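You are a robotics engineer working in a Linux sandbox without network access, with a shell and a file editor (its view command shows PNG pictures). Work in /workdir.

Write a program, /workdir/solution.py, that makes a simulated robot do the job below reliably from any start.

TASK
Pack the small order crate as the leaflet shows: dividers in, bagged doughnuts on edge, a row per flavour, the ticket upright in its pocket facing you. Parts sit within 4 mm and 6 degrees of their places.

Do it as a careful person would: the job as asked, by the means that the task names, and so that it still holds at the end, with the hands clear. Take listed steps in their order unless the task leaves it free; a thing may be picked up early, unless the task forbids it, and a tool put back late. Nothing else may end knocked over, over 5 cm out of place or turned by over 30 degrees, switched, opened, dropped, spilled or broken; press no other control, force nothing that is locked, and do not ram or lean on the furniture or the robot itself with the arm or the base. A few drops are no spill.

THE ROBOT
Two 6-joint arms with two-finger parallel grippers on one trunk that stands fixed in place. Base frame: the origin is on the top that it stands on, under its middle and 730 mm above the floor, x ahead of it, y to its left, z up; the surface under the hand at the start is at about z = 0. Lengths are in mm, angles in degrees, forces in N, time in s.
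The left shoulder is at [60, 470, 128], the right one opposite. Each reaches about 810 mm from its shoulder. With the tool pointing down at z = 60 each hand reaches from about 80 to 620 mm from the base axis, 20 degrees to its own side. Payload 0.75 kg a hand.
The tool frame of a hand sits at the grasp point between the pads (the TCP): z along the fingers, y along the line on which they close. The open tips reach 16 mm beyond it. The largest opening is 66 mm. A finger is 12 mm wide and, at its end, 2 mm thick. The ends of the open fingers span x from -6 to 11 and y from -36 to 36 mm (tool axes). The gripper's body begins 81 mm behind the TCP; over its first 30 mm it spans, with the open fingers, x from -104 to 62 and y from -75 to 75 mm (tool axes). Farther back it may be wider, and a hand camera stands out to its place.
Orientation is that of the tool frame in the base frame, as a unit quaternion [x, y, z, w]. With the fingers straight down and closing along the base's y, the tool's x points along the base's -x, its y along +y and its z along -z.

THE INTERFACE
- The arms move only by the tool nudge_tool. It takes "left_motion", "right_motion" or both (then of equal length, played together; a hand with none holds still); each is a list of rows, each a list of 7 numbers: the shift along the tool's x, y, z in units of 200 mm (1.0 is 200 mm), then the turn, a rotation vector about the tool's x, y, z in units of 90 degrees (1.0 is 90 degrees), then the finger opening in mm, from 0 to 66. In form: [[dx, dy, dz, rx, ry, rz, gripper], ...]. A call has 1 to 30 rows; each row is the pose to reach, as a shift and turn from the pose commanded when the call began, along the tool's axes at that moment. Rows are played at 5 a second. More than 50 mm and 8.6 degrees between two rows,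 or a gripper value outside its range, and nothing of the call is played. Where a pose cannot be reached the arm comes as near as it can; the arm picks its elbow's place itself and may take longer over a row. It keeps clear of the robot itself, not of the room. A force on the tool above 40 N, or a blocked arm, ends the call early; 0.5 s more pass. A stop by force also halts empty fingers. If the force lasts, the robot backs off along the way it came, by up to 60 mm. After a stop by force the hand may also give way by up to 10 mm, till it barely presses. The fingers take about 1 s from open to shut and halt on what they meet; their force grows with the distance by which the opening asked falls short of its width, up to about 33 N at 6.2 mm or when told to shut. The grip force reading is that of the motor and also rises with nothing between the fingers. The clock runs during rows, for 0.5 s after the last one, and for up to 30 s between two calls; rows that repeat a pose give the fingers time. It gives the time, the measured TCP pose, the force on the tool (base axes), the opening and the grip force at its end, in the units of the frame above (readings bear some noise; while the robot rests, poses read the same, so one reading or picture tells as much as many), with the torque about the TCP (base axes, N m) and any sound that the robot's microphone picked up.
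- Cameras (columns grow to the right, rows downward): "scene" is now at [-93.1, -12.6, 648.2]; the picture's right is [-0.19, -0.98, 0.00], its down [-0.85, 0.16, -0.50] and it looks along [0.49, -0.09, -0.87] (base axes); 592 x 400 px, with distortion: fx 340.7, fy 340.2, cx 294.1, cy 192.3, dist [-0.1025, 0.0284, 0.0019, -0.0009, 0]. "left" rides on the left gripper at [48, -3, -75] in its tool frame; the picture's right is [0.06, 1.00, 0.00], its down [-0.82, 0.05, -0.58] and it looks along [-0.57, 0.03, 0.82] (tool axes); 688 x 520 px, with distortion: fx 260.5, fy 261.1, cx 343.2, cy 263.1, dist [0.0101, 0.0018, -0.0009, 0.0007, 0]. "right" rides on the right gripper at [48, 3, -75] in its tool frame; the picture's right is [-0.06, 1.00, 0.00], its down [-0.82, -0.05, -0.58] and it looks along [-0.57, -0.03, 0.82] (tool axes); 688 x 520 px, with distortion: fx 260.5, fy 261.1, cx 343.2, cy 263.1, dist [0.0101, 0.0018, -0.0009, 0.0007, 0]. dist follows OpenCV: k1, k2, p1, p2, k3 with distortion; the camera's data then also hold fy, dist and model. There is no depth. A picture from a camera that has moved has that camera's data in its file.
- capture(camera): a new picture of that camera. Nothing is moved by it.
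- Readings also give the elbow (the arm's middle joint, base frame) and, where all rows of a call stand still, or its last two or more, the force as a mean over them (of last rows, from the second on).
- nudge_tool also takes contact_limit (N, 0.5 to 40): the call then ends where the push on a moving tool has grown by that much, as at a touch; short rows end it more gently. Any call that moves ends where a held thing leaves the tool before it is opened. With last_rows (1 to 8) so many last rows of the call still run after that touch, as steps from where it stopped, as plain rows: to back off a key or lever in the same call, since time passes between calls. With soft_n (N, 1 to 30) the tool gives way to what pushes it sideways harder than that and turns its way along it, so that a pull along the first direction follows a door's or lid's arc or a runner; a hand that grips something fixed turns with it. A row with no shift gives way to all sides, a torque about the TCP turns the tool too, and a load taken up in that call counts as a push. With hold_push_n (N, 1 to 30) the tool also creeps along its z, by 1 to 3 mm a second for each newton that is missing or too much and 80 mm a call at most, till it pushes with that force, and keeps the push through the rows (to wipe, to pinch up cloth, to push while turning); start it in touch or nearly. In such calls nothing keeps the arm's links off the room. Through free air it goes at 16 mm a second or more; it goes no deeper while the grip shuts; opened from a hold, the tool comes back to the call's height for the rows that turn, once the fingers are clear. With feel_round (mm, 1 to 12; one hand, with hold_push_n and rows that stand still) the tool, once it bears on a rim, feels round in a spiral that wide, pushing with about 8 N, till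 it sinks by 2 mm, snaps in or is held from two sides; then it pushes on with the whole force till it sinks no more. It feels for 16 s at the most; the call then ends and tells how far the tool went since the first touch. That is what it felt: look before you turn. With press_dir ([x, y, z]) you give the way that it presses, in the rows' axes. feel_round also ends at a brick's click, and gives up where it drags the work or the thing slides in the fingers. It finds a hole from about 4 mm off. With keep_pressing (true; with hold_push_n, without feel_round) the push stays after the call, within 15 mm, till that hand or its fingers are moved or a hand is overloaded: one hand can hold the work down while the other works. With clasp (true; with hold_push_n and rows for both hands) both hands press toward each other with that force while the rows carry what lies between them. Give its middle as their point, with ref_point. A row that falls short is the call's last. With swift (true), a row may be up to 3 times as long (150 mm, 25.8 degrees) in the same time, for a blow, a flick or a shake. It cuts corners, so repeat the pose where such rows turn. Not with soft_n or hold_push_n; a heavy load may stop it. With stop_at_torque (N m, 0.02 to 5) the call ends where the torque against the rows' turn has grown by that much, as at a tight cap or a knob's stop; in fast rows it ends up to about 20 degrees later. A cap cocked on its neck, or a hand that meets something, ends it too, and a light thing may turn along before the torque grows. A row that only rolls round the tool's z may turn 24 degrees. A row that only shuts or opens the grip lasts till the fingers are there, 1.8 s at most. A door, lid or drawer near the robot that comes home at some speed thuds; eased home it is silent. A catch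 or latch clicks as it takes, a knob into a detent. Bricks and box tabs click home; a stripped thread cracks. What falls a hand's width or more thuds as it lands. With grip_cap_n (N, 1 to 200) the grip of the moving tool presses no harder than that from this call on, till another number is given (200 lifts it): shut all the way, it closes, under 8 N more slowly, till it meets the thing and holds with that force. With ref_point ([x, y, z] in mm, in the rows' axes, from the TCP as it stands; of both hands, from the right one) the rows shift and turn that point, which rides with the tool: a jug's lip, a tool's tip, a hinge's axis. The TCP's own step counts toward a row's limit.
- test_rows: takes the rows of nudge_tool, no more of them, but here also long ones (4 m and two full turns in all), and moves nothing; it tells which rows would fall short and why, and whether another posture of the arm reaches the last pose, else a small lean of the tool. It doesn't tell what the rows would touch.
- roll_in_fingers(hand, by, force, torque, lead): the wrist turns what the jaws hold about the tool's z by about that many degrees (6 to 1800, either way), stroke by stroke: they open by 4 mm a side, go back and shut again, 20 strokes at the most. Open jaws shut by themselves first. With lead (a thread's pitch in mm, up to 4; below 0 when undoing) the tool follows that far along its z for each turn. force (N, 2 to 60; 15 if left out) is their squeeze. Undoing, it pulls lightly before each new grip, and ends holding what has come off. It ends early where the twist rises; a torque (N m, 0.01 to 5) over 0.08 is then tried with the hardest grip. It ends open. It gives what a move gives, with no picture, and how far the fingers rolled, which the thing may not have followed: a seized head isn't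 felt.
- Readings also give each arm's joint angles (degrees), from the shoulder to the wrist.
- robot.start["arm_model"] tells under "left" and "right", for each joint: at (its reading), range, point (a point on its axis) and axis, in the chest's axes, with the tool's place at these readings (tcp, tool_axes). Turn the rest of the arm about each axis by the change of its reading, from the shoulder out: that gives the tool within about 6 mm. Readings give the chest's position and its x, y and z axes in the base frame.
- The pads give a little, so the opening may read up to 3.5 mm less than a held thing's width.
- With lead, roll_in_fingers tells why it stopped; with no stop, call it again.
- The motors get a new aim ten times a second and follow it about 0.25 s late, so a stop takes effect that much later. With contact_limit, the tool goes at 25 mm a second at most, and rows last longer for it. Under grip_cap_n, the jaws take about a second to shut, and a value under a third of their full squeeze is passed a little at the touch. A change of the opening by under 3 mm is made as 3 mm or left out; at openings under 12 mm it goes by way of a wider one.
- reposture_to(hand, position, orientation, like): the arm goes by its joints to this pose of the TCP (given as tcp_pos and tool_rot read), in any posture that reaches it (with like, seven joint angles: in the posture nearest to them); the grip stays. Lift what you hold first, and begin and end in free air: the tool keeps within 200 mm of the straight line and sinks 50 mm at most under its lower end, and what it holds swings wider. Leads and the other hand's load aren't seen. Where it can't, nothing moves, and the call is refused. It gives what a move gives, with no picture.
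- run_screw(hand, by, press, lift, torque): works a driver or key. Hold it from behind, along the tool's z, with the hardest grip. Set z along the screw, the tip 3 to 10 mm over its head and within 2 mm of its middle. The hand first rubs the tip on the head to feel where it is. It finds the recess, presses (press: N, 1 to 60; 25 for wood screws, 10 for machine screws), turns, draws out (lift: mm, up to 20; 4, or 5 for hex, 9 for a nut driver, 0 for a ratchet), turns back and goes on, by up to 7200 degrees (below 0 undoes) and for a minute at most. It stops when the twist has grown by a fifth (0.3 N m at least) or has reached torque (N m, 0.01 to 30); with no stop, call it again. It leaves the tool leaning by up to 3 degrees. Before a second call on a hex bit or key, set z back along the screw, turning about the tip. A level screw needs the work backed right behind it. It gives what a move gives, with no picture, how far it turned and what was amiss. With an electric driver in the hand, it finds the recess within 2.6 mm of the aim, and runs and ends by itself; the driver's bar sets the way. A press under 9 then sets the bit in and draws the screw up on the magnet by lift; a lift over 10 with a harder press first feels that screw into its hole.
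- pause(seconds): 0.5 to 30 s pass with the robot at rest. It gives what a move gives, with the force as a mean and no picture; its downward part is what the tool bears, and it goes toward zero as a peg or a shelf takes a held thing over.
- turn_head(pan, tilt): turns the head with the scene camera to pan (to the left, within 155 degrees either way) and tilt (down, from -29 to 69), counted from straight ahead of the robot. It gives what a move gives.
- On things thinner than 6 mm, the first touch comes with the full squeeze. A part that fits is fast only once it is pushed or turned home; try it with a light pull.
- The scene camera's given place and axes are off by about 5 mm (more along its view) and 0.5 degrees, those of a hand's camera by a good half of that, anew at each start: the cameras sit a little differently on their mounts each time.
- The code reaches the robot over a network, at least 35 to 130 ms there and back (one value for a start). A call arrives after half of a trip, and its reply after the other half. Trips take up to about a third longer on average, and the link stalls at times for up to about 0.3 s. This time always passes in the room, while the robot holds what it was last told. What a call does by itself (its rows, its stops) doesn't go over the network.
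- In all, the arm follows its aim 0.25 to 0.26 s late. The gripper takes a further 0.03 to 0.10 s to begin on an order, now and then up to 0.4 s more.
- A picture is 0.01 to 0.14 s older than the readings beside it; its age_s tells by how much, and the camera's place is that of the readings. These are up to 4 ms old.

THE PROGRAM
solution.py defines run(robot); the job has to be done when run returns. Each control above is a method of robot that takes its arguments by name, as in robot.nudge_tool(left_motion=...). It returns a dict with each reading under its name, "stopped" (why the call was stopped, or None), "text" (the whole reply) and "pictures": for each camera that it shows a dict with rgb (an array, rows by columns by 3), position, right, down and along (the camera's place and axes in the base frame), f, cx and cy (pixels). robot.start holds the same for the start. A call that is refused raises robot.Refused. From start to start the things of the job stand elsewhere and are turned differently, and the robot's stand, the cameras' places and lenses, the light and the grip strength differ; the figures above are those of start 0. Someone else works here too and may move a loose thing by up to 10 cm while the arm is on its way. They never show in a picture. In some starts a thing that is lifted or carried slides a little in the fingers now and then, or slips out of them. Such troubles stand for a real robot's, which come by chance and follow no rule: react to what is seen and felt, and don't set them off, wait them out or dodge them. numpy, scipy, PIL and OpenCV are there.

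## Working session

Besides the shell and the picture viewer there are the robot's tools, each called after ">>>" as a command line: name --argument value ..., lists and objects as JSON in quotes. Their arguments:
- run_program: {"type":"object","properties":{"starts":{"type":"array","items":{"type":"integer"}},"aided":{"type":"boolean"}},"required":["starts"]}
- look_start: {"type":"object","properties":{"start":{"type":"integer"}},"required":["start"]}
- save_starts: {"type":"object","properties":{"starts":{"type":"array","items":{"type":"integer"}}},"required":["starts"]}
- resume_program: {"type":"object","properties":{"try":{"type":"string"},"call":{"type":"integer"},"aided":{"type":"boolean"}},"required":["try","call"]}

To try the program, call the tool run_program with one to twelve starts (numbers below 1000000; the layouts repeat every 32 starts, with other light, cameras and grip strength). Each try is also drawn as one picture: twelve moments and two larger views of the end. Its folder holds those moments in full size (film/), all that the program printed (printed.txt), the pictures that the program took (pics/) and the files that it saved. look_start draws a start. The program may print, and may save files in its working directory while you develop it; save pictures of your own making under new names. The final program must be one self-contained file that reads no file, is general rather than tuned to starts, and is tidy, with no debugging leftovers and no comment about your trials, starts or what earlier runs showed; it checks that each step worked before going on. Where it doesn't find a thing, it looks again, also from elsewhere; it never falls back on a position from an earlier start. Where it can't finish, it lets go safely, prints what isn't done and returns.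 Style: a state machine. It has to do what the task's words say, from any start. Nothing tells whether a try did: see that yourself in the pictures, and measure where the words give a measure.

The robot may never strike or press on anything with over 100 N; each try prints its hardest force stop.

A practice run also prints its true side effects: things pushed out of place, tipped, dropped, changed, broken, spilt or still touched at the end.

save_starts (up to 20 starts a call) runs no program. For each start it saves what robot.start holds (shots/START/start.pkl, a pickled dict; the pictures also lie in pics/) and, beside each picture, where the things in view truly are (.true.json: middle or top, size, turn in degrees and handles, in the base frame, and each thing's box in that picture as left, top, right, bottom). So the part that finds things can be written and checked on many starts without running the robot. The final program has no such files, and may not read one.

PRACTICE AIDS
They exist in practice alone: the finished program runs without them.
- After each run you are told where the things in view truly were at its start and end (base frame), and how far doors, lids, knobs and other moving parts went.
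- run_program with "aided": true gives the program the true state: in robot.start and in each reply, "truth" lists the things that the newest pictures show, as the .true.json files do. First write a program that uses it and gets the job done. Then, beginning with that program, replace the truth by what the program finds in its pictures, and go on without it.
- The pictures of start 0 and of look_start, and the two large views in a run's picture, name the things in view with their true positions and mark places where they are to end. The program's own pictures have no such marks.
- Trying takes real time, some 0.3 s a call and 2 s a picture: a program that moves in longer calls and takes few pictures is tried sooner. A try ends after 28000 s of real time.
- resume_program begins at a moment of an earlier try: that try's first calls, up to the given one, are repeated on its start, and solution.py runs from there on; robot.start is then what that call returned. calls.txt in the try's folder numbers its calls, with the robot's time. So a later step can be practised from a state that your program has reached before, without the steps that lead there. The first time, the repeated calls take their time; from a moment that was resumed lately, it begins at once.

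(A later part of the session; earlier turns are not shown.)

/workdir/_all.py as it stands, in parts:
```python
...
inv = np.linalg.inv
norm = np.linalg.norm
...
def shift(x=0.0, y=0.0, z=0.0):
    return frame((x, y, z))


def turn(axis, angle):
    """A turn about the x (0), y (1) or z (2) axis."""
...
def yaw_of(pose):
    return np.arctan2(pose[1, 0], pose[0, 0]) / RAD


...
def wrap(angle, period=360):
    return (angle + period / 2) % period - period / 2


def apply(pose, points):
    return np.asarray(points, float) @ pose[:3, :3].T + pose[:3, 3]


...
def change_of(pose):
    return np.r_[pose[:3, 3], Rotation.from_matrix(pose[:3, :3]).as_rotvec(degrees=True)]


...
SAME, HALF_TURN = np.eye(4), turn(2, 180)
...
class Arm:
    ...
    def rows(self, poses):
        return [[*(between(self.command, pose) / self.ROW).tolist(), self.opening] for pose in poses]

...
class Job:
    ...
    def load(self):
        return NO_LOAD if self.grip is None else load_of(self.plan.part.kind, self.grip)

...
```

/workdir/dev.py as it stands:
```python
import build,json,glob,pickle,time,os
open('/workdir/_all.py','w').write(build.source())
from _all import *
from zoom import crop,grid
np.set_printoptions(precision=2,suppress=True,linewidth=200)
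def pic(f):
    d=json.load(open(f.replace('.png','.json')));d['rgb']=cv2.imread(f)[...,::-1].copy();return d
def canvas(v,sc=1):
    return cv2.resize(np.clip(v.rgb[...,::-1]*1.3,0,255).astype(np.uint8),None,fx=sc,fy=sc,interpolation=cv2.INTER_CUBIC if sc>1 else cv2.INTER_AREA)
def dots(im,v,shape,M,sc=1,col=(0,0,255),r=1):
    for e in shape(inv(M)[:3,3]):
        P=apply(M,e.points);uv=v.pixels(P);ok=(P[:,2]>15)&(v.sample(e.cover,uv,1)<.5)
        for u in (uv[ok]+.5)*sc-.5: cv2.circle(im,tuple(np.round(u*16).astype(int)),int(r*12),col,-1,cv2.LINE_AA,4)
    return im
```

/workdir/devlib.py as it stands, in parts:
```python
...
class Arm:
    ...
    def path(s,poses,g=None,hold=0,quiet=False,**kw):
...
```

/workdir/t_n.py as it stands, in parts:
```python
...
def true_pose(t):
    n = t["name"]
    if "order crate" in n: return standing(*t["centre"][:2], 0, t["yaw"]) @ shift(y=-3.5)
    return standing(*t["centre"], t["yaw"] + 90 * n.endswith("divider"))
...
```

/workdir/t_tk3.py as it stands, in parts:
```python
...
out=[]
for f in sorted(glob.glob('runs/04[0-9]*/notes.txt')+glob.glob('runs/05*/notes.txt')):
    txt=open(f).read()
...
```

```bash
cd /workdir && cat parts/p4_shapes.py; cat t_n.py; cat t_chg.py
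```

```text
# ---------------------------------------------------------------------------- the things' shapes

# The crate's origin is on the table under its middle; x runs along it, y toward the pocket.
CRATE = np.array([125.0, 96.5, 69.0])     # half length, half width, height
WALL, SLOT_X = 3.0, 41.5


def crate_walls():
    """Each wall's outward normal, its direction, its distance from the middle and its half length."""
    return [(sign * np.eye(3)[k], np.eye(3)[1 - k], CRATE[k], CRATE[1 - k]) for k in (0, 1) for sign in (-1, 1)]


def box(half_x, half_y, low, high):
    return np.array(list(product((-half_x, half_x), (-half_y, half_y), (low, high))), float)


CRATE_PIECES = [box(*CRATE[:2], 0, WALL), *(box(*(abs(way) * half + abs(out) * WALL / 2)[:2], 0, CRATE[2]) + out * (far - WALL / 2)
                                            for out, way, far, half in crate_walls()), box(40, 3, 40, 73) + 100 * Y]


def crate_edges():
    """The rim, the feet of the walls, and the windows and ribs with the normals of their faces."""
    top, rim, feet, detail, faces = Z * CRATE[2], [], [], [], []
    for out, way, far, half in crate_walls():
        rim.append((out * far - way * half + top, out * far + way * half + top, -out))
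        rim.append((out * (far - WALL) - way * (half - WALL) + top, out * (far - WALL) + way * (half - WALL) + top, out))
        feet.append((out * far - way * half, out * far + way * half, Z))
        count, pitch, width = (10, 16.05, 12.07) if out[0] else (14, 15.54, 11.66)
        for column, row, face in product((np.arange(count) - (count - 1) / 2) * pitch, range(3), (out, -out)):
            if out[0] or abs(abs(column) - SLOT_X) > 14:
                sill = out * far + (face - out) * WALL / 2 + way * column + Z * (17 + 15.38 * row)
                side, up = way * width / 2, Z * 11.4
                detail += [(sill - side, sill + side, -face), (sill - side + up, sill + side + up, 0 * Z)]
                detail += [(sill + k * side + up / 2, sill + k * side + up, 0 * Z) for k in (-1, 1)]
                faces += [(face, face), (face, face), (face, -way), (face, way)]
    for x, sign, k in product((-SLOT_X, SLOT_X), (-1, 1), (-1, 1)):
        back, front = sign * (CRATE[1] - WALL), sign * (CRATE[1] - WALL - 7)
        for half, inward in ((6.1, -k * X), (3.9, k * X)):
            detail.append(((x + k * half, back, CRATE[2]), (x + k * half, front, CRATE[2]), inward))
            faces.append((Z, Z))
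        for low, (half, face) in product(range(10, 60, 10), ((6.1, -k * X), (2.4, k * X))):
            detail.append(((x + k * half, front, low), (x + k * half, front, low + 10), 0 * Z))
            faces.append((-sign * Y, face))
    return (lines(rim, "light", "not crate"), lines(feet, "not table", "not crate", 8),
            lines(detail, "light", "not crate", 99), np.array(faces))


CRATE_RIM, CRATE_FEET, CRATE_DETAIL, CRATE_FACES = crate_edges()


def crate_outline(eye):
    points = CRATE_FEET.points
    facing = ((abs(points[:, :2]) > CRATE[:2] - 0.1) & (eye[:2] * np.sign(points[:, :2]) > CRATE[:2] + 10)).any(1)
    return [CRATE_RIM, only(CRATE_FEET, facing)]


def crate_shape(eye):
    points = CRATE_DETAIL.points
    sight = unit(eye - points)
    facing = (np.einsum("nij,nj->ni", CRATE_FACES, sight) > [0.2, 0.02]).all(1)
    at_rim = points[:, :2] + sight[:, :2] * ((CRATE[2] - points[:, 2:]) / np.maximum(sight[:, 2:], 0.01))
    inside = (abs(points[:, :2]) < CRATE[:2] - 1).all(1)
    return crate_outline(eye) + [only(CRATE_DETAIL, facing & (~inside | (abs(at_rim) < CRATE[:2] - WALL).all(1)))]


# The tip, the inner and the outer edge of a finger as its camera sees them; y counts from the pad.
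FINGER = np.array([[(10.3, -0.1, 16.55), (4.9, -0.05, 16.85), -Y],
                   [(-3.0, 0.42, 11.6), (-24.44, 6.44, -46.8), -Y],
                   [(9.44, 3.2, 13.24), (18.61, 24.07, -33.41), Y]])


def finger_shape(opening):
    finger = FINGER + np.array([1, 1, 0])[:, None] * Y * opening / 2
    edges = lines(np.r_[finger, finger * [1, -1, 1]], "bright", "nothing", 2.0)
    return lambda eye: [edges]


# A part's origin is its middle; x runs along it, y through its faces and z up.
FLAVOURS = ("strawberry", "chocolate", "pineapple", "blueberry")
DOUGHNUT = box(36, 20.5, -36, 36)
DOUGHNUT_PIECES = [box(36, 20.5, -22, 22), box(36, 11, -36, 36)]    # the bag narrows toward its top and its foot
BUN = np.array([(radius * np.cos(angle), side * y, radius * np.sin(angle))
                for radius, y in ((34.0, 4), (31.5, 11), (25, 16), (15, 18.5)) for side in (-1, 1)
                for angle in np.arange(0, 360, 10) * RAD])
BAND_HALF_WIDTH = 10.5
BAND_WING = np.array([(0, 20.0, 20.0), (0, 19.0, 25.0), (0, 16.5, 30.7), (0, 12.0, 35.0)])
BAND_FOLD = np.r_[BAND_WING, BAND_WING[::-1] * [1, -1, 1]]
BAND_NORMALS = unit(np.cross(X, BAND_FOLD[:-1] - BAND_FOLD[1:]))
# Points of the surface with their normals.
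BAND_SKIN = np.array([(point + x * X, normal) for x in (-6, 0, 6) for point, normal in zip((BAND_FOLD[1:] + BAND_FOLD[:-1]) / 2, BAND_NORMALS)])
BUN_SKIN = np.array([(point, unit(point * [1, 3, 1])) for point in BUN[::4] if abs(point[0]) > BAND_HALF_WIDTH + 4 or point[2] < 12])


def doughnut_shape(flavour):
    """The bun's silhouette and the edges of the band that is folded over its top."""
    fold, normals, wing = BAND_FOLD, BAND_NORMALS, X * BAND_HALF_WIDTH
    sides = np.array([[(a + k * wing, b + k * wing, -k * X) for k in (-1, 1)] for a, b in zip(fold, fold[1:])])
    folds = np.array([(point - wing, point + wing, inward) for point, inward in zip(fold[1:], -normals[1:] - normals[:-1])])

    def shape(eye):
        facing = (unit(eye - fold[1:]) * normals).sum(1) > 0.05
        bun = outline(BUN, eye, "warm", 3.5)
        bare = (abs(bun.points[:, 0]) > BAND_HALF_WIDTH + 7) | (bun.points[:, 2] < -10)
        band = np.r_[sides[facing].reshape(-1, 3, 3), folds[facing[:-1] != facing[1:]]]
        return [only(bun, bare), lines(band, flavour, spacing=2.5)]
    return shape


DIVIDER, DIVIDER_HOLDER, DIVIDER_PITCH = box(92.5, 2, -38, 38), box(60, 38, -46, -20), 40.0
TICKET, TICKET_BLOCK = box(35, 1, -31, 31), box(39, 20, -39, -15)
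TRAY = box(86, 95, 4, 16)


def corners(body, eye, feature, count):
    """A box's edges along y, for an eye that is near and looks along its x: all that then fix its x and z."""
    middle, across = body.mean(0), Y * body[:, 1].max() / 2
    rims, creases = [], []
    for corner in body[body[:, 1] > 0] * (1, 0, 1) if 3 * abs(eye[1]) < norm(eye) < 320 else []:
        facing = ((eye - corner) * (corner - middle) > 0).sum()
        rims += [(corner - across, corner + across, unit(middle - corner))] * int(facing == 1)
        creases += [(corner - across, corner + across, 0 * Z)] * int(facing == 2)
    return [lines(group, name, "nothing", 2 * across[1] / count) for group, name in ((rims, feature), (creases, "light"))]


def divider_shape(eye):
    side = Y * np.sign(eye[1])
    crease = [(2 * side + (-90, 0, 38), 2 * side + (90, 0, 38), -side)] if abs(eye[1]) > 8 else []
    return [outline(DIVIDER, eye, "blue", 3), lines(crease, "light"), *corners(DIVIDER, eye, "blue", 8)]


def divider_pair_shape(eye):
    return [edges for side in (-1, 1) for edges in placed(divider_shape, shift(y=side * DIVIDER_PITCH / 2))(eye)]


def divided(crate, dividers):
    """A shape of the crate with the tops of dividers at these poses, which show even when it is full."""
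    def shape(eye):
        cards = [edges for pose in dividers for edges in placed(divider_shape, pose)(eye)[:2]]
        return crate(eye) + [only(edges, edges.points[:, 2] > CRATE[2] + 9)._replace(cover="hand") for edges in cards]
    return shape


def ticket_shape(eye):
    return [outline(TICKET, eye, "paper", 2), *corners(TICKET, eye, "paper", 8)]


def ticket_in_block_shape(eye):
    block = outline(TICKET_BLOCK, eye, "wood", 3)
    crossing = block.points + (eye - block.points) * (block.points[:, 1:2] / (block.points[:, 1:2] - eye[1] + 1e-9))
    hidden = (block.points[:, 1] * eye[1] < 0) & (abs(eye[1]) > 1) & (abs(crossing) < TICKET[-1] + 2).all(1)
    return [*(only(edges, edges.points[:, 2] > -13) for edges in ticket_shape(eye)),
            only(block, ~hidden), corners(TICKET_BLOCK, eye, "wood", 10)[1]]


def held_card_shape(body, feature):
    """A card as the camera of the hand that holds it sees it: a strip, of which mainly the ends tell."""
    return lambda eye: [outline(body, eye, feature, 16), corners(body, eye, feature, 10)[0]]


def tray_shape(eye):
    return [outline(TRAY, eye, "not table", 5, "not crate")]


from dev import *
import sys
class Run:
    def __init__(s,run):
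        s.dir=glob.glob(f'runs/{run}*')[0];s.L=pickle.load(open(s.dir+'/log.pkl','rb'))
        fs=[f for f in sorted(glob.glob(s.dir+'/pics/*.png'),key=lambda f:int(os.path.basename(f).split('_')[0])) if not os.path.basename(f).startswith('000')]
        caps=[(l[1],l[3]['camera']) for l in s.L if l[0]=='call' and l[2]=='capture']
        s.files={};k=0
        for n,c in caps:
            while k<len(fs) and c not in os.path.basename(fs[k]): k+=1
            if k<len(fs): s.files[n]=(c,fs[k]);k+=1
        s.bal={}
    def view(s,n):
        c,f=s.files[n]
        if c not in s.bal:
            s.bal[c]=Balance()
            for cc,ff in [x for x in s.files.values() if x[0]==c][:8]: s.bal[c].correct(pic(ff)['rgb'])
        v=View(c,pic(f),s.bal[c])
        for l in s.L:
            if l[0]!='call' and l[1]==n: v.pose,v.doubt=l[3],l[4]
        return v
    def notes(s,n=None,what=None): return [l for l in s.L if l[0]!='call' and (n is None or l[1]==n) and (what is None or l[0]==what)]
    def overlay(s,n,sc=1):
        v=s.view(n);im=canvas(v,sc)
        for l in s.notes(n):
            if not l[5]: continue
            P=l[5][0]
            if l[0]=='crate': dots(im,v,crate_shape,P,sc,(255,0,255))
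            elif l[0]=='held': dots(im,v,KINDS[l[7]].held_shape,P,sc,(0,255,255))
            elif l[0] in('part','check'): dots(im,v,(KINDS[l[7]].loose_look if l[0]=='part' else KINDS[l[7]].packed_look).shape,inv(v.pose)@P,sc,(255,0,0))
        cv2.putText(im,str(n),(5,20),0,.7,(0,255,255),2)
        return im
    def truth(s,n): 
        T=None
        for l in s.L:
            if l[0]=='call' and l[1]<=n: T=l[4].get('truth',T)
        return T
    def reply(s,n): return [l for l in s.L if l[0]=='call' and l[1]==n][0][4]
def true_pose(t):
    n = t["name"]
    if "order crate" in n: return standing(*t["centre"][:2], 0, t["yaw"]) @ shift(y=-3.5)
    return standing(*t["centre"], t["yaw"] + 90 * n.endswith("divider"))
if __name__=='__main__':
    R=Run(sys.argv[1]);sc=float(os.environ.get('SC',1))
    grid([R.overlay(int(n),sc) for n in sys.argv[2:]],int(os.environ.get('C',2)))
from t_n import *
R=Run(sys.argv[1]);pat=sys.argv[2];lo,hi=(int(a) for a in (sys.argv[3:5] or (0,9999)));seen=[]
for l in R.L:
    if l[0]=='call' and 'truth' in l[4] and lo<=l[1]<=hi:
        new=[]
        for t in l[4]['truth']:
            if any(p in t['name'] for p in pat.split(',')) and not any(s['name']==t['name'] and norm(np.subtract(s['centre'],t['centre']))<3 and abs(s['tilt']-t['tilt'])<3 and abs(wrap(s['yaw']-t['yaw']))<3 for s in seen):
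                seen.append(t);new.append('%s %s t%d y%d'%(t['name'].replace('sealed ','').replace(' doughnut',''),[int(c) for c in t['centre']],t['tilt'],t['yaw']))
        if new: print(l[1],l[2][:5],'; '.join(new))
```

```bash
cd /workdir && export OMP_NUM_THREADS=1 OPENBLAS_NUM_THREADS=1; grep -n "plan ticket" runs/053_start196/notes.txt | head -3; awk '/plan ticket/{f=1} f' runs/053_start196/notes.txt | grep -v "crate left\|crate right" | head -50 | cut -c1-200
```

```text
284:[505] plan ticket [277.5 263.5] left lean 55 True grasp rest 1 cost 2.5 the ticket true-err [-2.8  2.1  0.   0.2] tilt 0
340:[630] plan ticket [280.9 259.1] right lean 55 True grasp rest 1 cost 3.4 the ticket true-err [51.4 -0.9  3.   1.4] tilt 9
360:[705] plan ticket [276.9 257.3] left lean 55 True grasp rest 1 cost 6.7 the ticket true-err [53.6 -4.6  3.   0.6] tilt 9
[505] plan ticket [277.5 263.5] left lean 55 True grasp rest 1 cost 2.5 the ticket true-err [-2.8  2.1  0.   0.2] tilt 0
[508] part 0.68 score 0.56 [-0.2 -2.7  0.   0.   0.   1. ] true-err [-3.1 -0.7  0.   1.2] tilt 0
[511] part 0.65 score 0.59 [ 0.  -0.3  0.   0.   0.  -0.1] true-err [-3.  -1.   0.   1.1] tilt 0
[516] grasp 0.7
[517] held 0.54 [-0.2 -0.2  0. ] slid +3.7 [-3.8 -2.5  0.1] true-err [ 1.4 -4.2  0.   0.8] tilt 1
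[522] held 0.59 [-0. -0.  0.] slid +6.3 [ 0.8 -0.5 -1.2] true-err [ 0.3 -0.4 -0.4  0.2] tilt 1
[529] hover [-0.5 -1.4 -1.4  0.   0.3 -0.1]
[531] held 0.55 [ 2.6  3.6 -1.3] slid +10.6 [ 2.6  3.6 -1.3] true-err [-0.3 -0.9 -1.3  0.9] tilt 1
[531] feet [-8.  -5.9]
[531] entered False [ 3.1 -1.1 18.  -0.2 -1.7 -0.2] w 0.7
[531] seated False [ 3.1 -1.1 18.  -0.2 -1.7 -0.2] w 0.7
[535] held 0.77 [-1.8 -4.2  0.2] slid +16.6 [-1.8 -4.2  0.2] true-err [ 3.1 -0.5  2.3  0.1] tilt 2
[540] hover [ 0.3  0.1  1.6  0.1  0.1 -0.1]
  reply nudge_tool {'stopped in row 6 (left hand)': "the force on the tool changed by as much as was asked; the commanded pose now lies on the row's line, as far along as the tool got"}
  reply nudge_tool {'stopped in row 6 (left hand)': "the force on the tool changed by as much as was asked; the commanded pose now lies on the row's line, as far along as the tool got"}
  reply nudge_tool {'stopped in row 6 (left hand)': "the force on the tool changed by as much as was asked; the commanded pose now lies on the row's line, as far along as the tool got"}
[545] entered False [ 4.  -1.1 24.   0.4 -1.5 -0. ] w 0.7
[545] seated False [ 4.  -1.1 24.   0.4 -1.5 -0. ] w 0.7
[550] held 0.80 [-2.8 -1.5  1.6] slid +13.1 [-2.8 -1.5  1.6] true-err [4.5 0.4 1.8 0.3] tilt 9
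[557] hover [-1.4  1.8  1.   0.2 -0.1  0.4]
[560] entered False [ 2.7 -0.6 18.9  0.4 -1.3  0.2] w 0.7
[560] seated False [ 2.7 -0.6 18.9  0.4 -1.3  0.2] w 0.7
[564] held 0.64 [-0.1 -0.1  0. ] slid +2.3 [-1.2  0.6  1.1] true-err [ 3.7  0.1 -0.2 -0. ] tilt 12
[567] hover [-0.5  0.7 -0.2  0.1 -0.2 -0.2]
[569] held 0.51 [ 0.  0. -0.] slid -0.2 [ 0.4 -0.2 -0.4] true-err [5.  0.2 0.1 0.4] tilt 14
[569] feet [-8.3 -7.5]
[569] entered True [ 4.1 -0.2 17.1 -0.1 -0.7  0.4] w 0.7
[572] seated False [ 8.3 -0.8 12.9  0.8 -2.2  0.2] w 0.7
[577] held 0.55 [ 1.2  1.3 -0.7] slid +11.9 [ 1.2  1.3 -0.7] true-err [ 8.  -0.3 -0.1  0.3] tilt 22
[580] hover [ 0.2 -0.3  2.6  0.1  0.1  0.1]
[582] held 0.52 [-0.1 -0.1  0. ] slid +0.1 [-0.1 -0.2  0.1] true-err [ 7.4 -0.   0.9  0.1] tilt 22
[582] feet [-8.8 -8.5]
[582] entered True [ 0.1 -1.2 16.3  0.1 -0.2  0.1] w 0.7
[585] seated False [ 5.  -1.  11.7  0.4 -2.1  0.2] w 0.7
[589] held 0.73 [-5.1  5.8  4.9] slid +17.6 [-5.1  5.8  4.9] true-err [11.4 -0.4  0.4 -0.1] tilt 28
[596] hover [ 0.9 -2.3  0.8 -0.  -0.2 -0.4]
[600] held 0.64 [ 3.4 -0.  -2. ] slid +14.6 [ 3.4 -0.  -2. ] true-err [6.4 1.8 5.6 1.2] tilt 25
[600] feet [-9.2 -4.8]
[600] entered False [ 8.   1.3 18.  -0.  -3.6  0.2] w 1.0
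[600] seated False [ 8.   1.3 18.  -0.  -3.6  0.2] w 1.0
[604] held 0.45 [0.1 0.2 0. ] slid +4.8 [-2.1  1.2  1.6] true-err [11.1 -0.2  5.6 -0.1] tilt 28
[611] hover [ 1.8 -0.4  8.5 -0.2 -1.   0.3]
[614] entered False [ 3.8 -0.6 40.1  0.5 -3.   0.7] w 1.0
[614] seated False [ 3.8 -0.6 40.1  0.5 -3.   0.7] w 1.0
[619] held 0.47 [-0.3 -0.5 -0. ] slid +4.3 [ 0.8 -0.8 -1.1] true-err [10.7  5.3  6.9 -0.6] tilt 30
[619] carried true-err [ 5.6 -1.5  6.4  0.7] tilt 30
  reply nudge_tool {'stopped in row 4 (left hand)': 'the force on the tool passed its limit at 41 N (the readings are from after the stop); the commanded pose is now the measured one'}
  reply nudge_tool {'stopped in row 2 (left hand)': "the force on the tool changed by as much as was asked; the commanded pose now lies on the row's line, as far along as the tool got"}
  reply nudge_tool {'stopped in row 2 (left hand)': "the force on the tool changed by as much as was asked; the commanded pose now lies on the row's line, as far along as the tool got"}
[630] plan ticket [280.9 259.1] right lean 55 True grasp rest 1 cost 3.4 the ticket true-err [51.4 -0.9  3.   1.4] tilt 9
```

```bash
cd /workdir && awk '/plan divider/{f=1} f' runs/053_start233/notes.txt | grep -v "crate left\|crate right" | head -45 | cut -c1-200
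```

```text
[51] plan divider [ 372.4 -540.8] right lean 0 True grasp rest 1 cost 0.0 the left divider true-err [-1.9  3.7  0.  -0.5] tilt 0
[53] part 0.58 score 0.56 [ 2.5 -5.1  0.   0.   0.   0.7] true-err [ 0.6 -1.4  0.   0.2] tilt 0
[56] part 0.90 score 0.90 [0.5 0.5 0.  0.  0.  0.1] true-err [ 1.  -0.9  0.   0.3] tilt 0
[61] grasp 2.8
[62] held 0.52 [ 0.2 -0.1  0. ] slid +9.7 [-0.1 -0.5  0.5] true-err [-0.9 -1.5 -0.   0.7] tilt 0
[67] held 0.49 [ -3.2 -15.3  15.3] slid +11.7 [ -3.2 -15.3  15.3] true-err [ 6.9 -0.8 18.7  0.4] tilt 10
[70] hover [-0.  -0.3  1.1  0.2 -0.1 -0.1]
[72] held 0.56 [ 1.6 -0.3 -0.6] slid +10.5 [ 1.6 -0.3 -0.6] true-err [2.2 0.7 4.8 0. ] tilt 5
[72] feet [-13.4 -11.5]
[72] entered True [ 1.9  0.3 53.3  0.1 -0.6 -0. ] w 2.8
  reply nudge_tool {'stopped in row 5 (right hand)': "the force on the tool changed by as much as was asked; the commanded pose now lies on the row's line, as far along as the tool got"}
  reply nudge_tool {'stopped in row 3 (right hand)': "the force on the tool changed by as much as was asked; the commanded pose now lies on the row's line, as far along as the tool got"}
  reply nudge_tool {'stopped in row 2 (right hand)': "the force on the tool changed by as much as was asked; the commanded pose now lies on the row's line, as far along as the tool got"}
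[77] seated False [ 1.6 -0.7 44.6  0.  -0.7  0.2] w 2.8
[82] held 0.62 [-1.6  0.5  0.4] slid +10.8 [-1.6  0.5  0.4] true-err [3.3 0.2 4.2 1. ] tilt 4
[87] hover [ 0.8 -0.3 -0.2  0.2 -0.1 -0.1]
[89] held 0.33 [ 0.   0.1 -0. ] slid +10.4 [ 1.2 -0.6 -0.3] true-err [ 1.3  1.5  4.3 -0.2] tilt 5
[89] feet [-12.4 -12.8]
[89] entered True [-0.2  1.2 53.1 -0.   0.1 -0.2] w 2.8
  reply nudge_tool {'stopped in row 5 (right hand)': "the force on the tool changed by as much as was asked; the commanded pose now lies on the row's line, as far along as the tool got"}
  reply nudge_tool {'stopped in row 3 (right hand)': "the force on the tool changed by as much as was asked; the commanded pose now lies on the row's line, as far along as the tool got"}
  reply nudge_tool {'stopped in row 3 (right hand)': "the force on the tool changed by as much as was asked; the commanded pose now lies on the row's line, as far along as the tool got"}
[94] seated False [-0.9  2.1 42.6  0.5 -0.1  0.1] w 2.8
[99] held 0.65 [-0.3 -0.5  0.2] slid +0.7 [-0.3 -0.4  0.4] true-err [1.5 0.3 3.6 1. ] tilt 4
[102] hover [-0.6 -0.3 -0.4 -0.  -0.1 -0. ]
[104] held 0.65 [ 1.7 -0.8 -0.3] slid +10.3 [ 1.7 -0.8 -0.3] true-err [ 1.1 -0.5  4.   0. ] tilt 5
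[104] feet [-14.4 -13.3]
[104] entered True [ 1.1 -1.1 51.8 -0.3 -0.4  0. ] w 2.8
  reply nudge_tool {'stopped in row 5 (right hand)': "the force on the tool changed by as much as was asked; the commanded pose now lies on the row's line, as far along as the tool got"}
  reply nudge_tool {'stopped in row 3 (right hand)': "the force on the tool changed by as much as was asked; the commanded pose now lies on the row's line, as far along as the tool got"}
  reply nudge_tool {'stopped in row 3 (right hand)': "the force on the tool changed by as much as was asked; the commanded pose now lies on the row's line, as far along as the tool got"}
[109] seated False [ 0.7 -0.2 40.9  0.3 -0.4  0.4] w 2.8
[114] held 0.65 [-1.9  0.6  0.5] slid +11.7 [-1.9  0.6  0.5] true-err [ 2.8 -0.8  2.8  0.8] tilt 4
[117] hover [-0.  -0.1 -1.7  0.1  0.2 -0.2]
[119] held 0.38 [ 0.   0.1 -0.1] slid +10.3 [ 1.2 -0.5 -0.3] true-err [ 1.3  0.4  4.1 -0.1] tilt 4
[119] feet [-13.4 -13.9]
[119] entered True [ 0.8  0.1 52.   0.2  0.2 -0.1] w 2.8
  reply nudge_tool {'stopped in row 6 (right hand)': "the force on the tool changed by as much as was asked; the commanded pose now lies on the row's line, as far along as the tool got"}
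  reply nudge_tool {'stopped in row 3 (right hand)': "the force on the tool changed by as much as was asked; the commanded pose now lies on the row's line, as far along as the tool got"}
  reply nudge_tool {'stopped in row 2 (right hand)': "the force on the tool changed by as much as was asked; the commanded pose now lies on the row's line, as far along as the tool got"}
[124] seated False [ 1.7  0.8 41.1  0.6 -0.1 -0. ] w 2.8
[129] held 0.59 [-0.1 -0.3  0.1] slid +2.1 [ 0.  -0.6  0.3] true-err [ 2.9 -0.4  4.7 -0.7] tilt 4
[132] hover [-0.4  0.5  0.1 -0.1 -0.1 -0. ]
[134] held 0.63 [ 1.7 -1.  -0.2] slid +9.6 [ 1.7 -1.  -0.2] true-err [1.8 0.7 3.5 0.4] tilt 4
[134] feet [-14.  -12.8]
```

```bash
cd /workdir && export OMP_NUM_THREADS=1 OPENBLAS_NUM_THREADS=1; cat > t_sw.py <<'E'
from t_n import *
import itertools
CASES=[]
for d in sorted(glob.glob('runs/04[4-9]*')+glob.glob('runs/05*')):
    if not os.path.exists(d+'/log.pkl'): continue
    try: L=pickle.load(open(d+'/log.pkl','rb'))
    except Exception: continue
    truth=None;ref=None;lastw=66;rows=[]
    for l in L:
        if l[0]=='call':
            truth=l[4].get('truth',truth)
        elif l[0]=='part': ref=None
        elif l[0]=='held' and l[7] in('divider','ticket') and truth:
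            F=l[3]@l[5][0]
            T=[t for t in truth if t['name'].endswith(l[7])]
            if not T: continue
            t=min(T,key=lambda t:norm(np.subtract(t['centre'],F[:3,3])))
            P=true_pose(t)
            if abs(wrap(yaw_of(P)-yaw_of(F)))>90:P=P@HALF_TURN
            pinch=shift(-47,0,24) if l[7]=='divider' else shift(-8,0,19)
            if ref is None:
                # which end is pinched
                cam=inv(P)@l[3]
                ref=inv(l[3])@P; sgn=1
                fwd=apply(inv(P)@l[3],np.array([0,0,88.]))
                tipdir=None
                rp=min((pinch,HALF_TURN@pinch@HALF_TURN),key=lambda p:abs(norm(apply(ref,p[:3,3]))-98)+0*1) if l[7]=='divider' else pinch
                continue
            c=[change_of(inv(rp)@inv(ref)@inv(l[3])@P@turn(1,s*t['tilt'])@rp) for s in(1,-1)]
            c=min(c,key=lambda c:norm(c[:3]))
            e=change_of(inv(rp)@inv(ref)@l[5][0]@rp)
            if abs(c[4])>3 or norm(c[[0,2]])>4: rows.append('%d %s true %s est %s'%(l[1],l[7][:3],c[[0,2,4]].round(0),e[[0,2,4]].round(0)))
    if rows: print(d);[print('  ',r) for r in rows[:5]]
E
python t_sw.py
```

```text
runs/044_start104
   150 div true [ 1. -1.  7.] est [ 4. -1.  8.]
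runs/044_start110
   64 div true [-8. -1.  0.] est [-4. -0. -0.]
   69 div true [-8. -1.  0.] est [-3. -0. -0.]
runs/044_start113
   106 div true [1. 1. 3.] est [-1. -0.  1.]
runs/044_start114
   64 div true [ 9.  2. -1.] est [ 6. -0. -0.]
   73 div true [ 9.  2. -1.] est [ 6. -0. -0.]
   96 div true [10.  0.  0.] est [ 6. -0. -0.]
   101 div true [10. -0. -0.] est [ 6. -0. -0.]
runs/044_start116
   63 div true [-4. -2.  1.] est [-3.  0. -1.]
runs/044_start122
   41 div true [-7.  0.  0.] est [-11.  -1.   0.]
   48 div true [-7.  1.  1.] est [-11.  -1.   0.]
   71 div true [-5.  0. -0.] est [-11.  -1.   0.]
   76 div true [-5.  2.  1.] est [-11.  -0.  -2.]
   382 tic true [-1. -3.  6.] est [-0. -5.  2.]
runs/044_start96
   94 div true [ 4.  1. -0.] est [ 2. -0. -0.]
runs/044_start99
   65 div true [-14.  -3.   2.] est [-8. -1. -1.]
   70 div true [-15.  -2.  -1.] est [-8. -1. -1.]
   94 div true [-12.  -3.   1.] est [-8. -2. -0.]
   99 div true [-13.  -2.  -0.] est [-8. -2. -0.]
runs/045_start113
   98 div true [ 0. -3.  4.] est [ 2. -2.  6.]
   103 div true [ 2. -0.  8.] est [ 2. -2.  6.]
runs/045_start114
   64 div true [10.  0. -0.] est [ 6. -0. -0.]
   73 div true [10.  0. -0.] est [ 7. -1. -0.]
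   96 div true [10.  0. -0.] est [ 6. -0. -0.]
   103 div true [10.  1. -0.] est [ 6. -0. -0.]
runs/045_start7
   66 div true [-4. -1.  0.] est [-3. -1.  0.]
runs/046_start113
   94 div true [-0. -3.  4.] est [-8. -1.  4.]
   99 div true [ 1. -1.  5.] est [-8. -1.  3.]
runs/046_start22
   67 div true [-8. -2.  1.] est [-4. -0. -0.]
   72 div true [-8. -1.  1.] est [-4. -0. -0.]
runs/046_start7
   66 div true [-4. -1. -0.] est [-3. -0. -0.]
runs/047_start6
   41 div true [5. 1. 0.] est [3. 0. 0.]
   46 div true [4. 1. 0.] est [3. 0. 0.]
runs/047_start7
   66 div true [-4.  1.  1.] est [-4. -1.  1.]
   696 tic true [-1. -6.  4.] est [10. -6.  7.]
runs/048_start11
   41 div true [-7.  1.  1.] est [-9. -1.  0.]
   46 div true [-6.  2.  1.] est [-9. -0.  0.]
   69 div true [-6.  0. -0.] est [-10.  -0.   0.]
   74 div true [-6.  1.  1.] est [-10.  -1.   0.]
runs/049_start131
   65 div true [-13.  -2.   1.] est [-1. -0. -0.]
   70 div true [-13.  -0.   1.] est [-0.  0.  2.]
   96 div true [-13.  -2.   1.] est [-8.  0. -0.]
   101 div true [-12.  -2.   1.] est [-8.  0. -0.]
runs/049_start133
   99 div true [-1.  1. -4.] est [ 2. -1. -4.]
runs/049_start136
   39 div true [ 3. -0.  4.] est [ 3. -3.  4.]
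   44 div true [ 4. -1.  4.] est [ 3. -3.  4.]
runs/049_start139
   41 div true [-4. -1.  0.] est [-10.  -0.   0.]
runs/049_start140
   99 div true [-1. -1. -4.] est [-9.  0. -4.]
   103 div true [-1. -1. -4.] est [-9.  1. -4.]
   109 div true [-1. -0. -9.] est [-9.  2. -9.]
   113 div true [ -1.  -0. -10.] est [-9.  2. -9.]
   120 div true [ -0.   0. -13.] est [ -2.   4. -11.]
runs/049_start143
   524 tic true [  1. -13.   1.] est [ 2. -8.  8.]
   531 tic true [  2. -12. -10.] est [12. -9. -1.]
   535 tic true [  2. -12. -10.] est [ 6. -6.  1.]
   541 tic true [  2. -12. -10.] est [ 9. -8. -1.]
   548 tic true [  1. -12. -11.] est [ 6. -6.  0.]
runs/049_start148
   100 div true [ 4. -2. -0.] est [ 3. -0.  1.]
runs/049_start151
   65 div true [-4.  2. -0.] est [-12.   0.  -0.]
   70 div true [-4.  2. -0.] est [-12.   0.  -0.]
   93 div true [-2.  0.  4.] est [-12.  -2.   4.]
   98 div true [-3.  1.  4.] est [-12.  -2.   3.]
   516 tic true [ 4. -9. 12.] est [-4. 10. 13.]
runs/050_start171
   70 div true [-4.  2.  1.] est [-10.  -0.  -0.]
   75 div true [-4.  1. -0.] est [-10.  -0.   0.]
runs/050_start185
   700 tic true [-0. -1.  4.] est [-6. -7. -6.]
   705 tic true [-0. -1.  4.] est [-6. -7. -6.]
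   712 tic true [-1.  1. 15.] est [ -7. -10.  -1.]
   719 tic true [-1. -0. 15.] est [ -7. -10.  -1.]
   726 tic true [-1. -0. 21.] est [ -7. -13.   2.]
runs/050_start190
   73 div true [ 5. -1. -0.] est [12. -0. -0.]
   78 div true [ 5. -0.  0.] est [12. -0. -0.]
runs/051_start193
   74 div true [3. 2. 4.] est [-2. -2.  4.]
runs/051_start194
   42 div true [-5.  2.  5.] est [-2. -2.  4.]
   47 div true [-6.  2.  4.] est [-2. -2.  4.]
runs/051_start198
   41 div true [ 3. -6. -6.] est [ 2. -3. -8.]
   46 div true [ -0.  -3. -10.] est [-0. -6. -7.]
runs/051_start199
   40 div true [ 6. -1. -0.] est [ 4.  0. -0.]
   73 div true [ 2.  0. -4.] est [ 2. -0. -1.]
   78 div true [ 1.  1. -4.] est [ 2. -0. -1.]
   441 tic true [  0. -10.   7.] est [ 2. -9. 10.]
   447 tic true [  2. -10.  13.] est [ 2. -9. 10.]
runs/051_start213
   75 div true [ 8.  1. -0.] est [3. 0. 0.]
   80 div true [ 8.  1. -0.] est [3. 0. 0.]
   104 div true [ 8.  0. -0.] est [ 3. -0. -0.]
   109 div true [ 8.  1. -0.] est [ 3. -0. -0.]
runs/051_start214
   70 div true [-8. -1.  0.] est [-4. -0. -0.]
   75 div true [-7. -2.  1.] est [-4. -0. -0.]
runs/051_start220
   42 div true [-6.  1. -0.] est [-8. -0.  0.]
   47 div true [-4.  2.  1.] est [-8. -0.  0.]
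   68 div true [-12.   1.   0.] est [-7. -1. -0.]
   75 div true [-11.   1.   0.] est [-7. -0. -0.]
   702 tic true [  0.  -4. -14.] est [ 2. -8. -8.]
runs/052_start5
   68 div true [ 5. -1.  0.] est [ 4.  0. -0.]
   74 div true [ 4.  0. -1.] est [ 4.  0. -0.]
   84 div true [ 5.  0. -1.] est [ 4. -1. -1.]
   89 div true [ 4.  1. -2.] est [ 4. -1. -1.]
   112 div true [ 5. -1. -3.] est [ 4. -3. -2.]
runs/053_start196
   69 div true [ 8.  1. -2.] est [10. -0. -1.]
   74 div true [ 8.  1. -2.] est [10. -0. -1.]
   97 div true [ 6. -1. -3.] est [ 7. -2. -4.]
   104 div true [  6.  -1. -15.] est [ 10.  -4. -14.]
   109 div true [  6.  -2. -15.] est [ 10.  -4. -14.]
runs/053_start216
   65 div true [ 6. -1. -2.] est [ 4. -1. -3.]
   74 div true [ 5. -0. -3.] est [ 3. -1. -3.]
   96 div true [ 5. -2. -1.] est [ 3.  0. -0.]
   101 div true [ 6. -2. -1.] est [ 3.  0. -0.]
runs/053_start220
   42 div true [-6.  2.  1.] est [-8. -1.  0.]
   47 div true [-6.  1.  0.] est [-8. -1.  0.]
   68 div true [-11.   1.  -0.] est [-7. -0. -0.]
   75 div true [-10.   1.  -0.] est [-8. -0. -0.]
runs/053_start228
   66 div true [ 4.  0. -1.] est [ 9. -0.  0.]
runs/053_start233
   67 div true [ -3. -11.  10.] est [ 6. -4. 15.]
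   72 div true [ 3. -3. 20.] est [ 7. -5. 15.]
   82 div true [ 2. -4. 19.] est [ 6. -3. 15.]
   89 div true [ 3. -3. 20.] est [ 6. -3. 15.]
   99 div true [ 2. -3. 19.] est [ 6. -4. 15.]
runs/053_start241
   95 div true [-4. -8.  5.] est [ 1. -3.  8.]
   100 div true [ 4.  2. 14.] est [ 2. -3.  5.]
   104 div true [ 1. -2.  9.] est [ 2. -3.  5.]
   109 div true [ 4.  3. 12.] est [ 1. -0.  2.]
   113 div true [ 2. -0.  7.] est [1. 0. 2.]
runs/053_start243
   41 div true [-4.  3.  0.] est [-2. -0. -1.]
   46 div true [-5.  3.  0.] est [-2. -1. -1.]
   72 div true [-4.  2. -0.] est [-2.  0. -1.]
runs/053_start250
   40 div true [-7. -1.  3.] est [-11.  -2.   3.]
   45 div true [-7. -1.  3.] est [-11.  -2.   3.]
   66 div true [-5.  0. -0.] est [-11.  -0.   0.]
   71 div true [-5. -0.  0.] est [-11.  -0.   0.]
   432 tic true [ 1. -6.  3.] est [ 2. -6.  4.]
```

```bash
cd /workdir && export OMP_NUM_THREADS=1 OPENBLAS_NUM_THREADS=1; python t_n.py 053_start233 62 67 72 82
```

```text
(no output)
```

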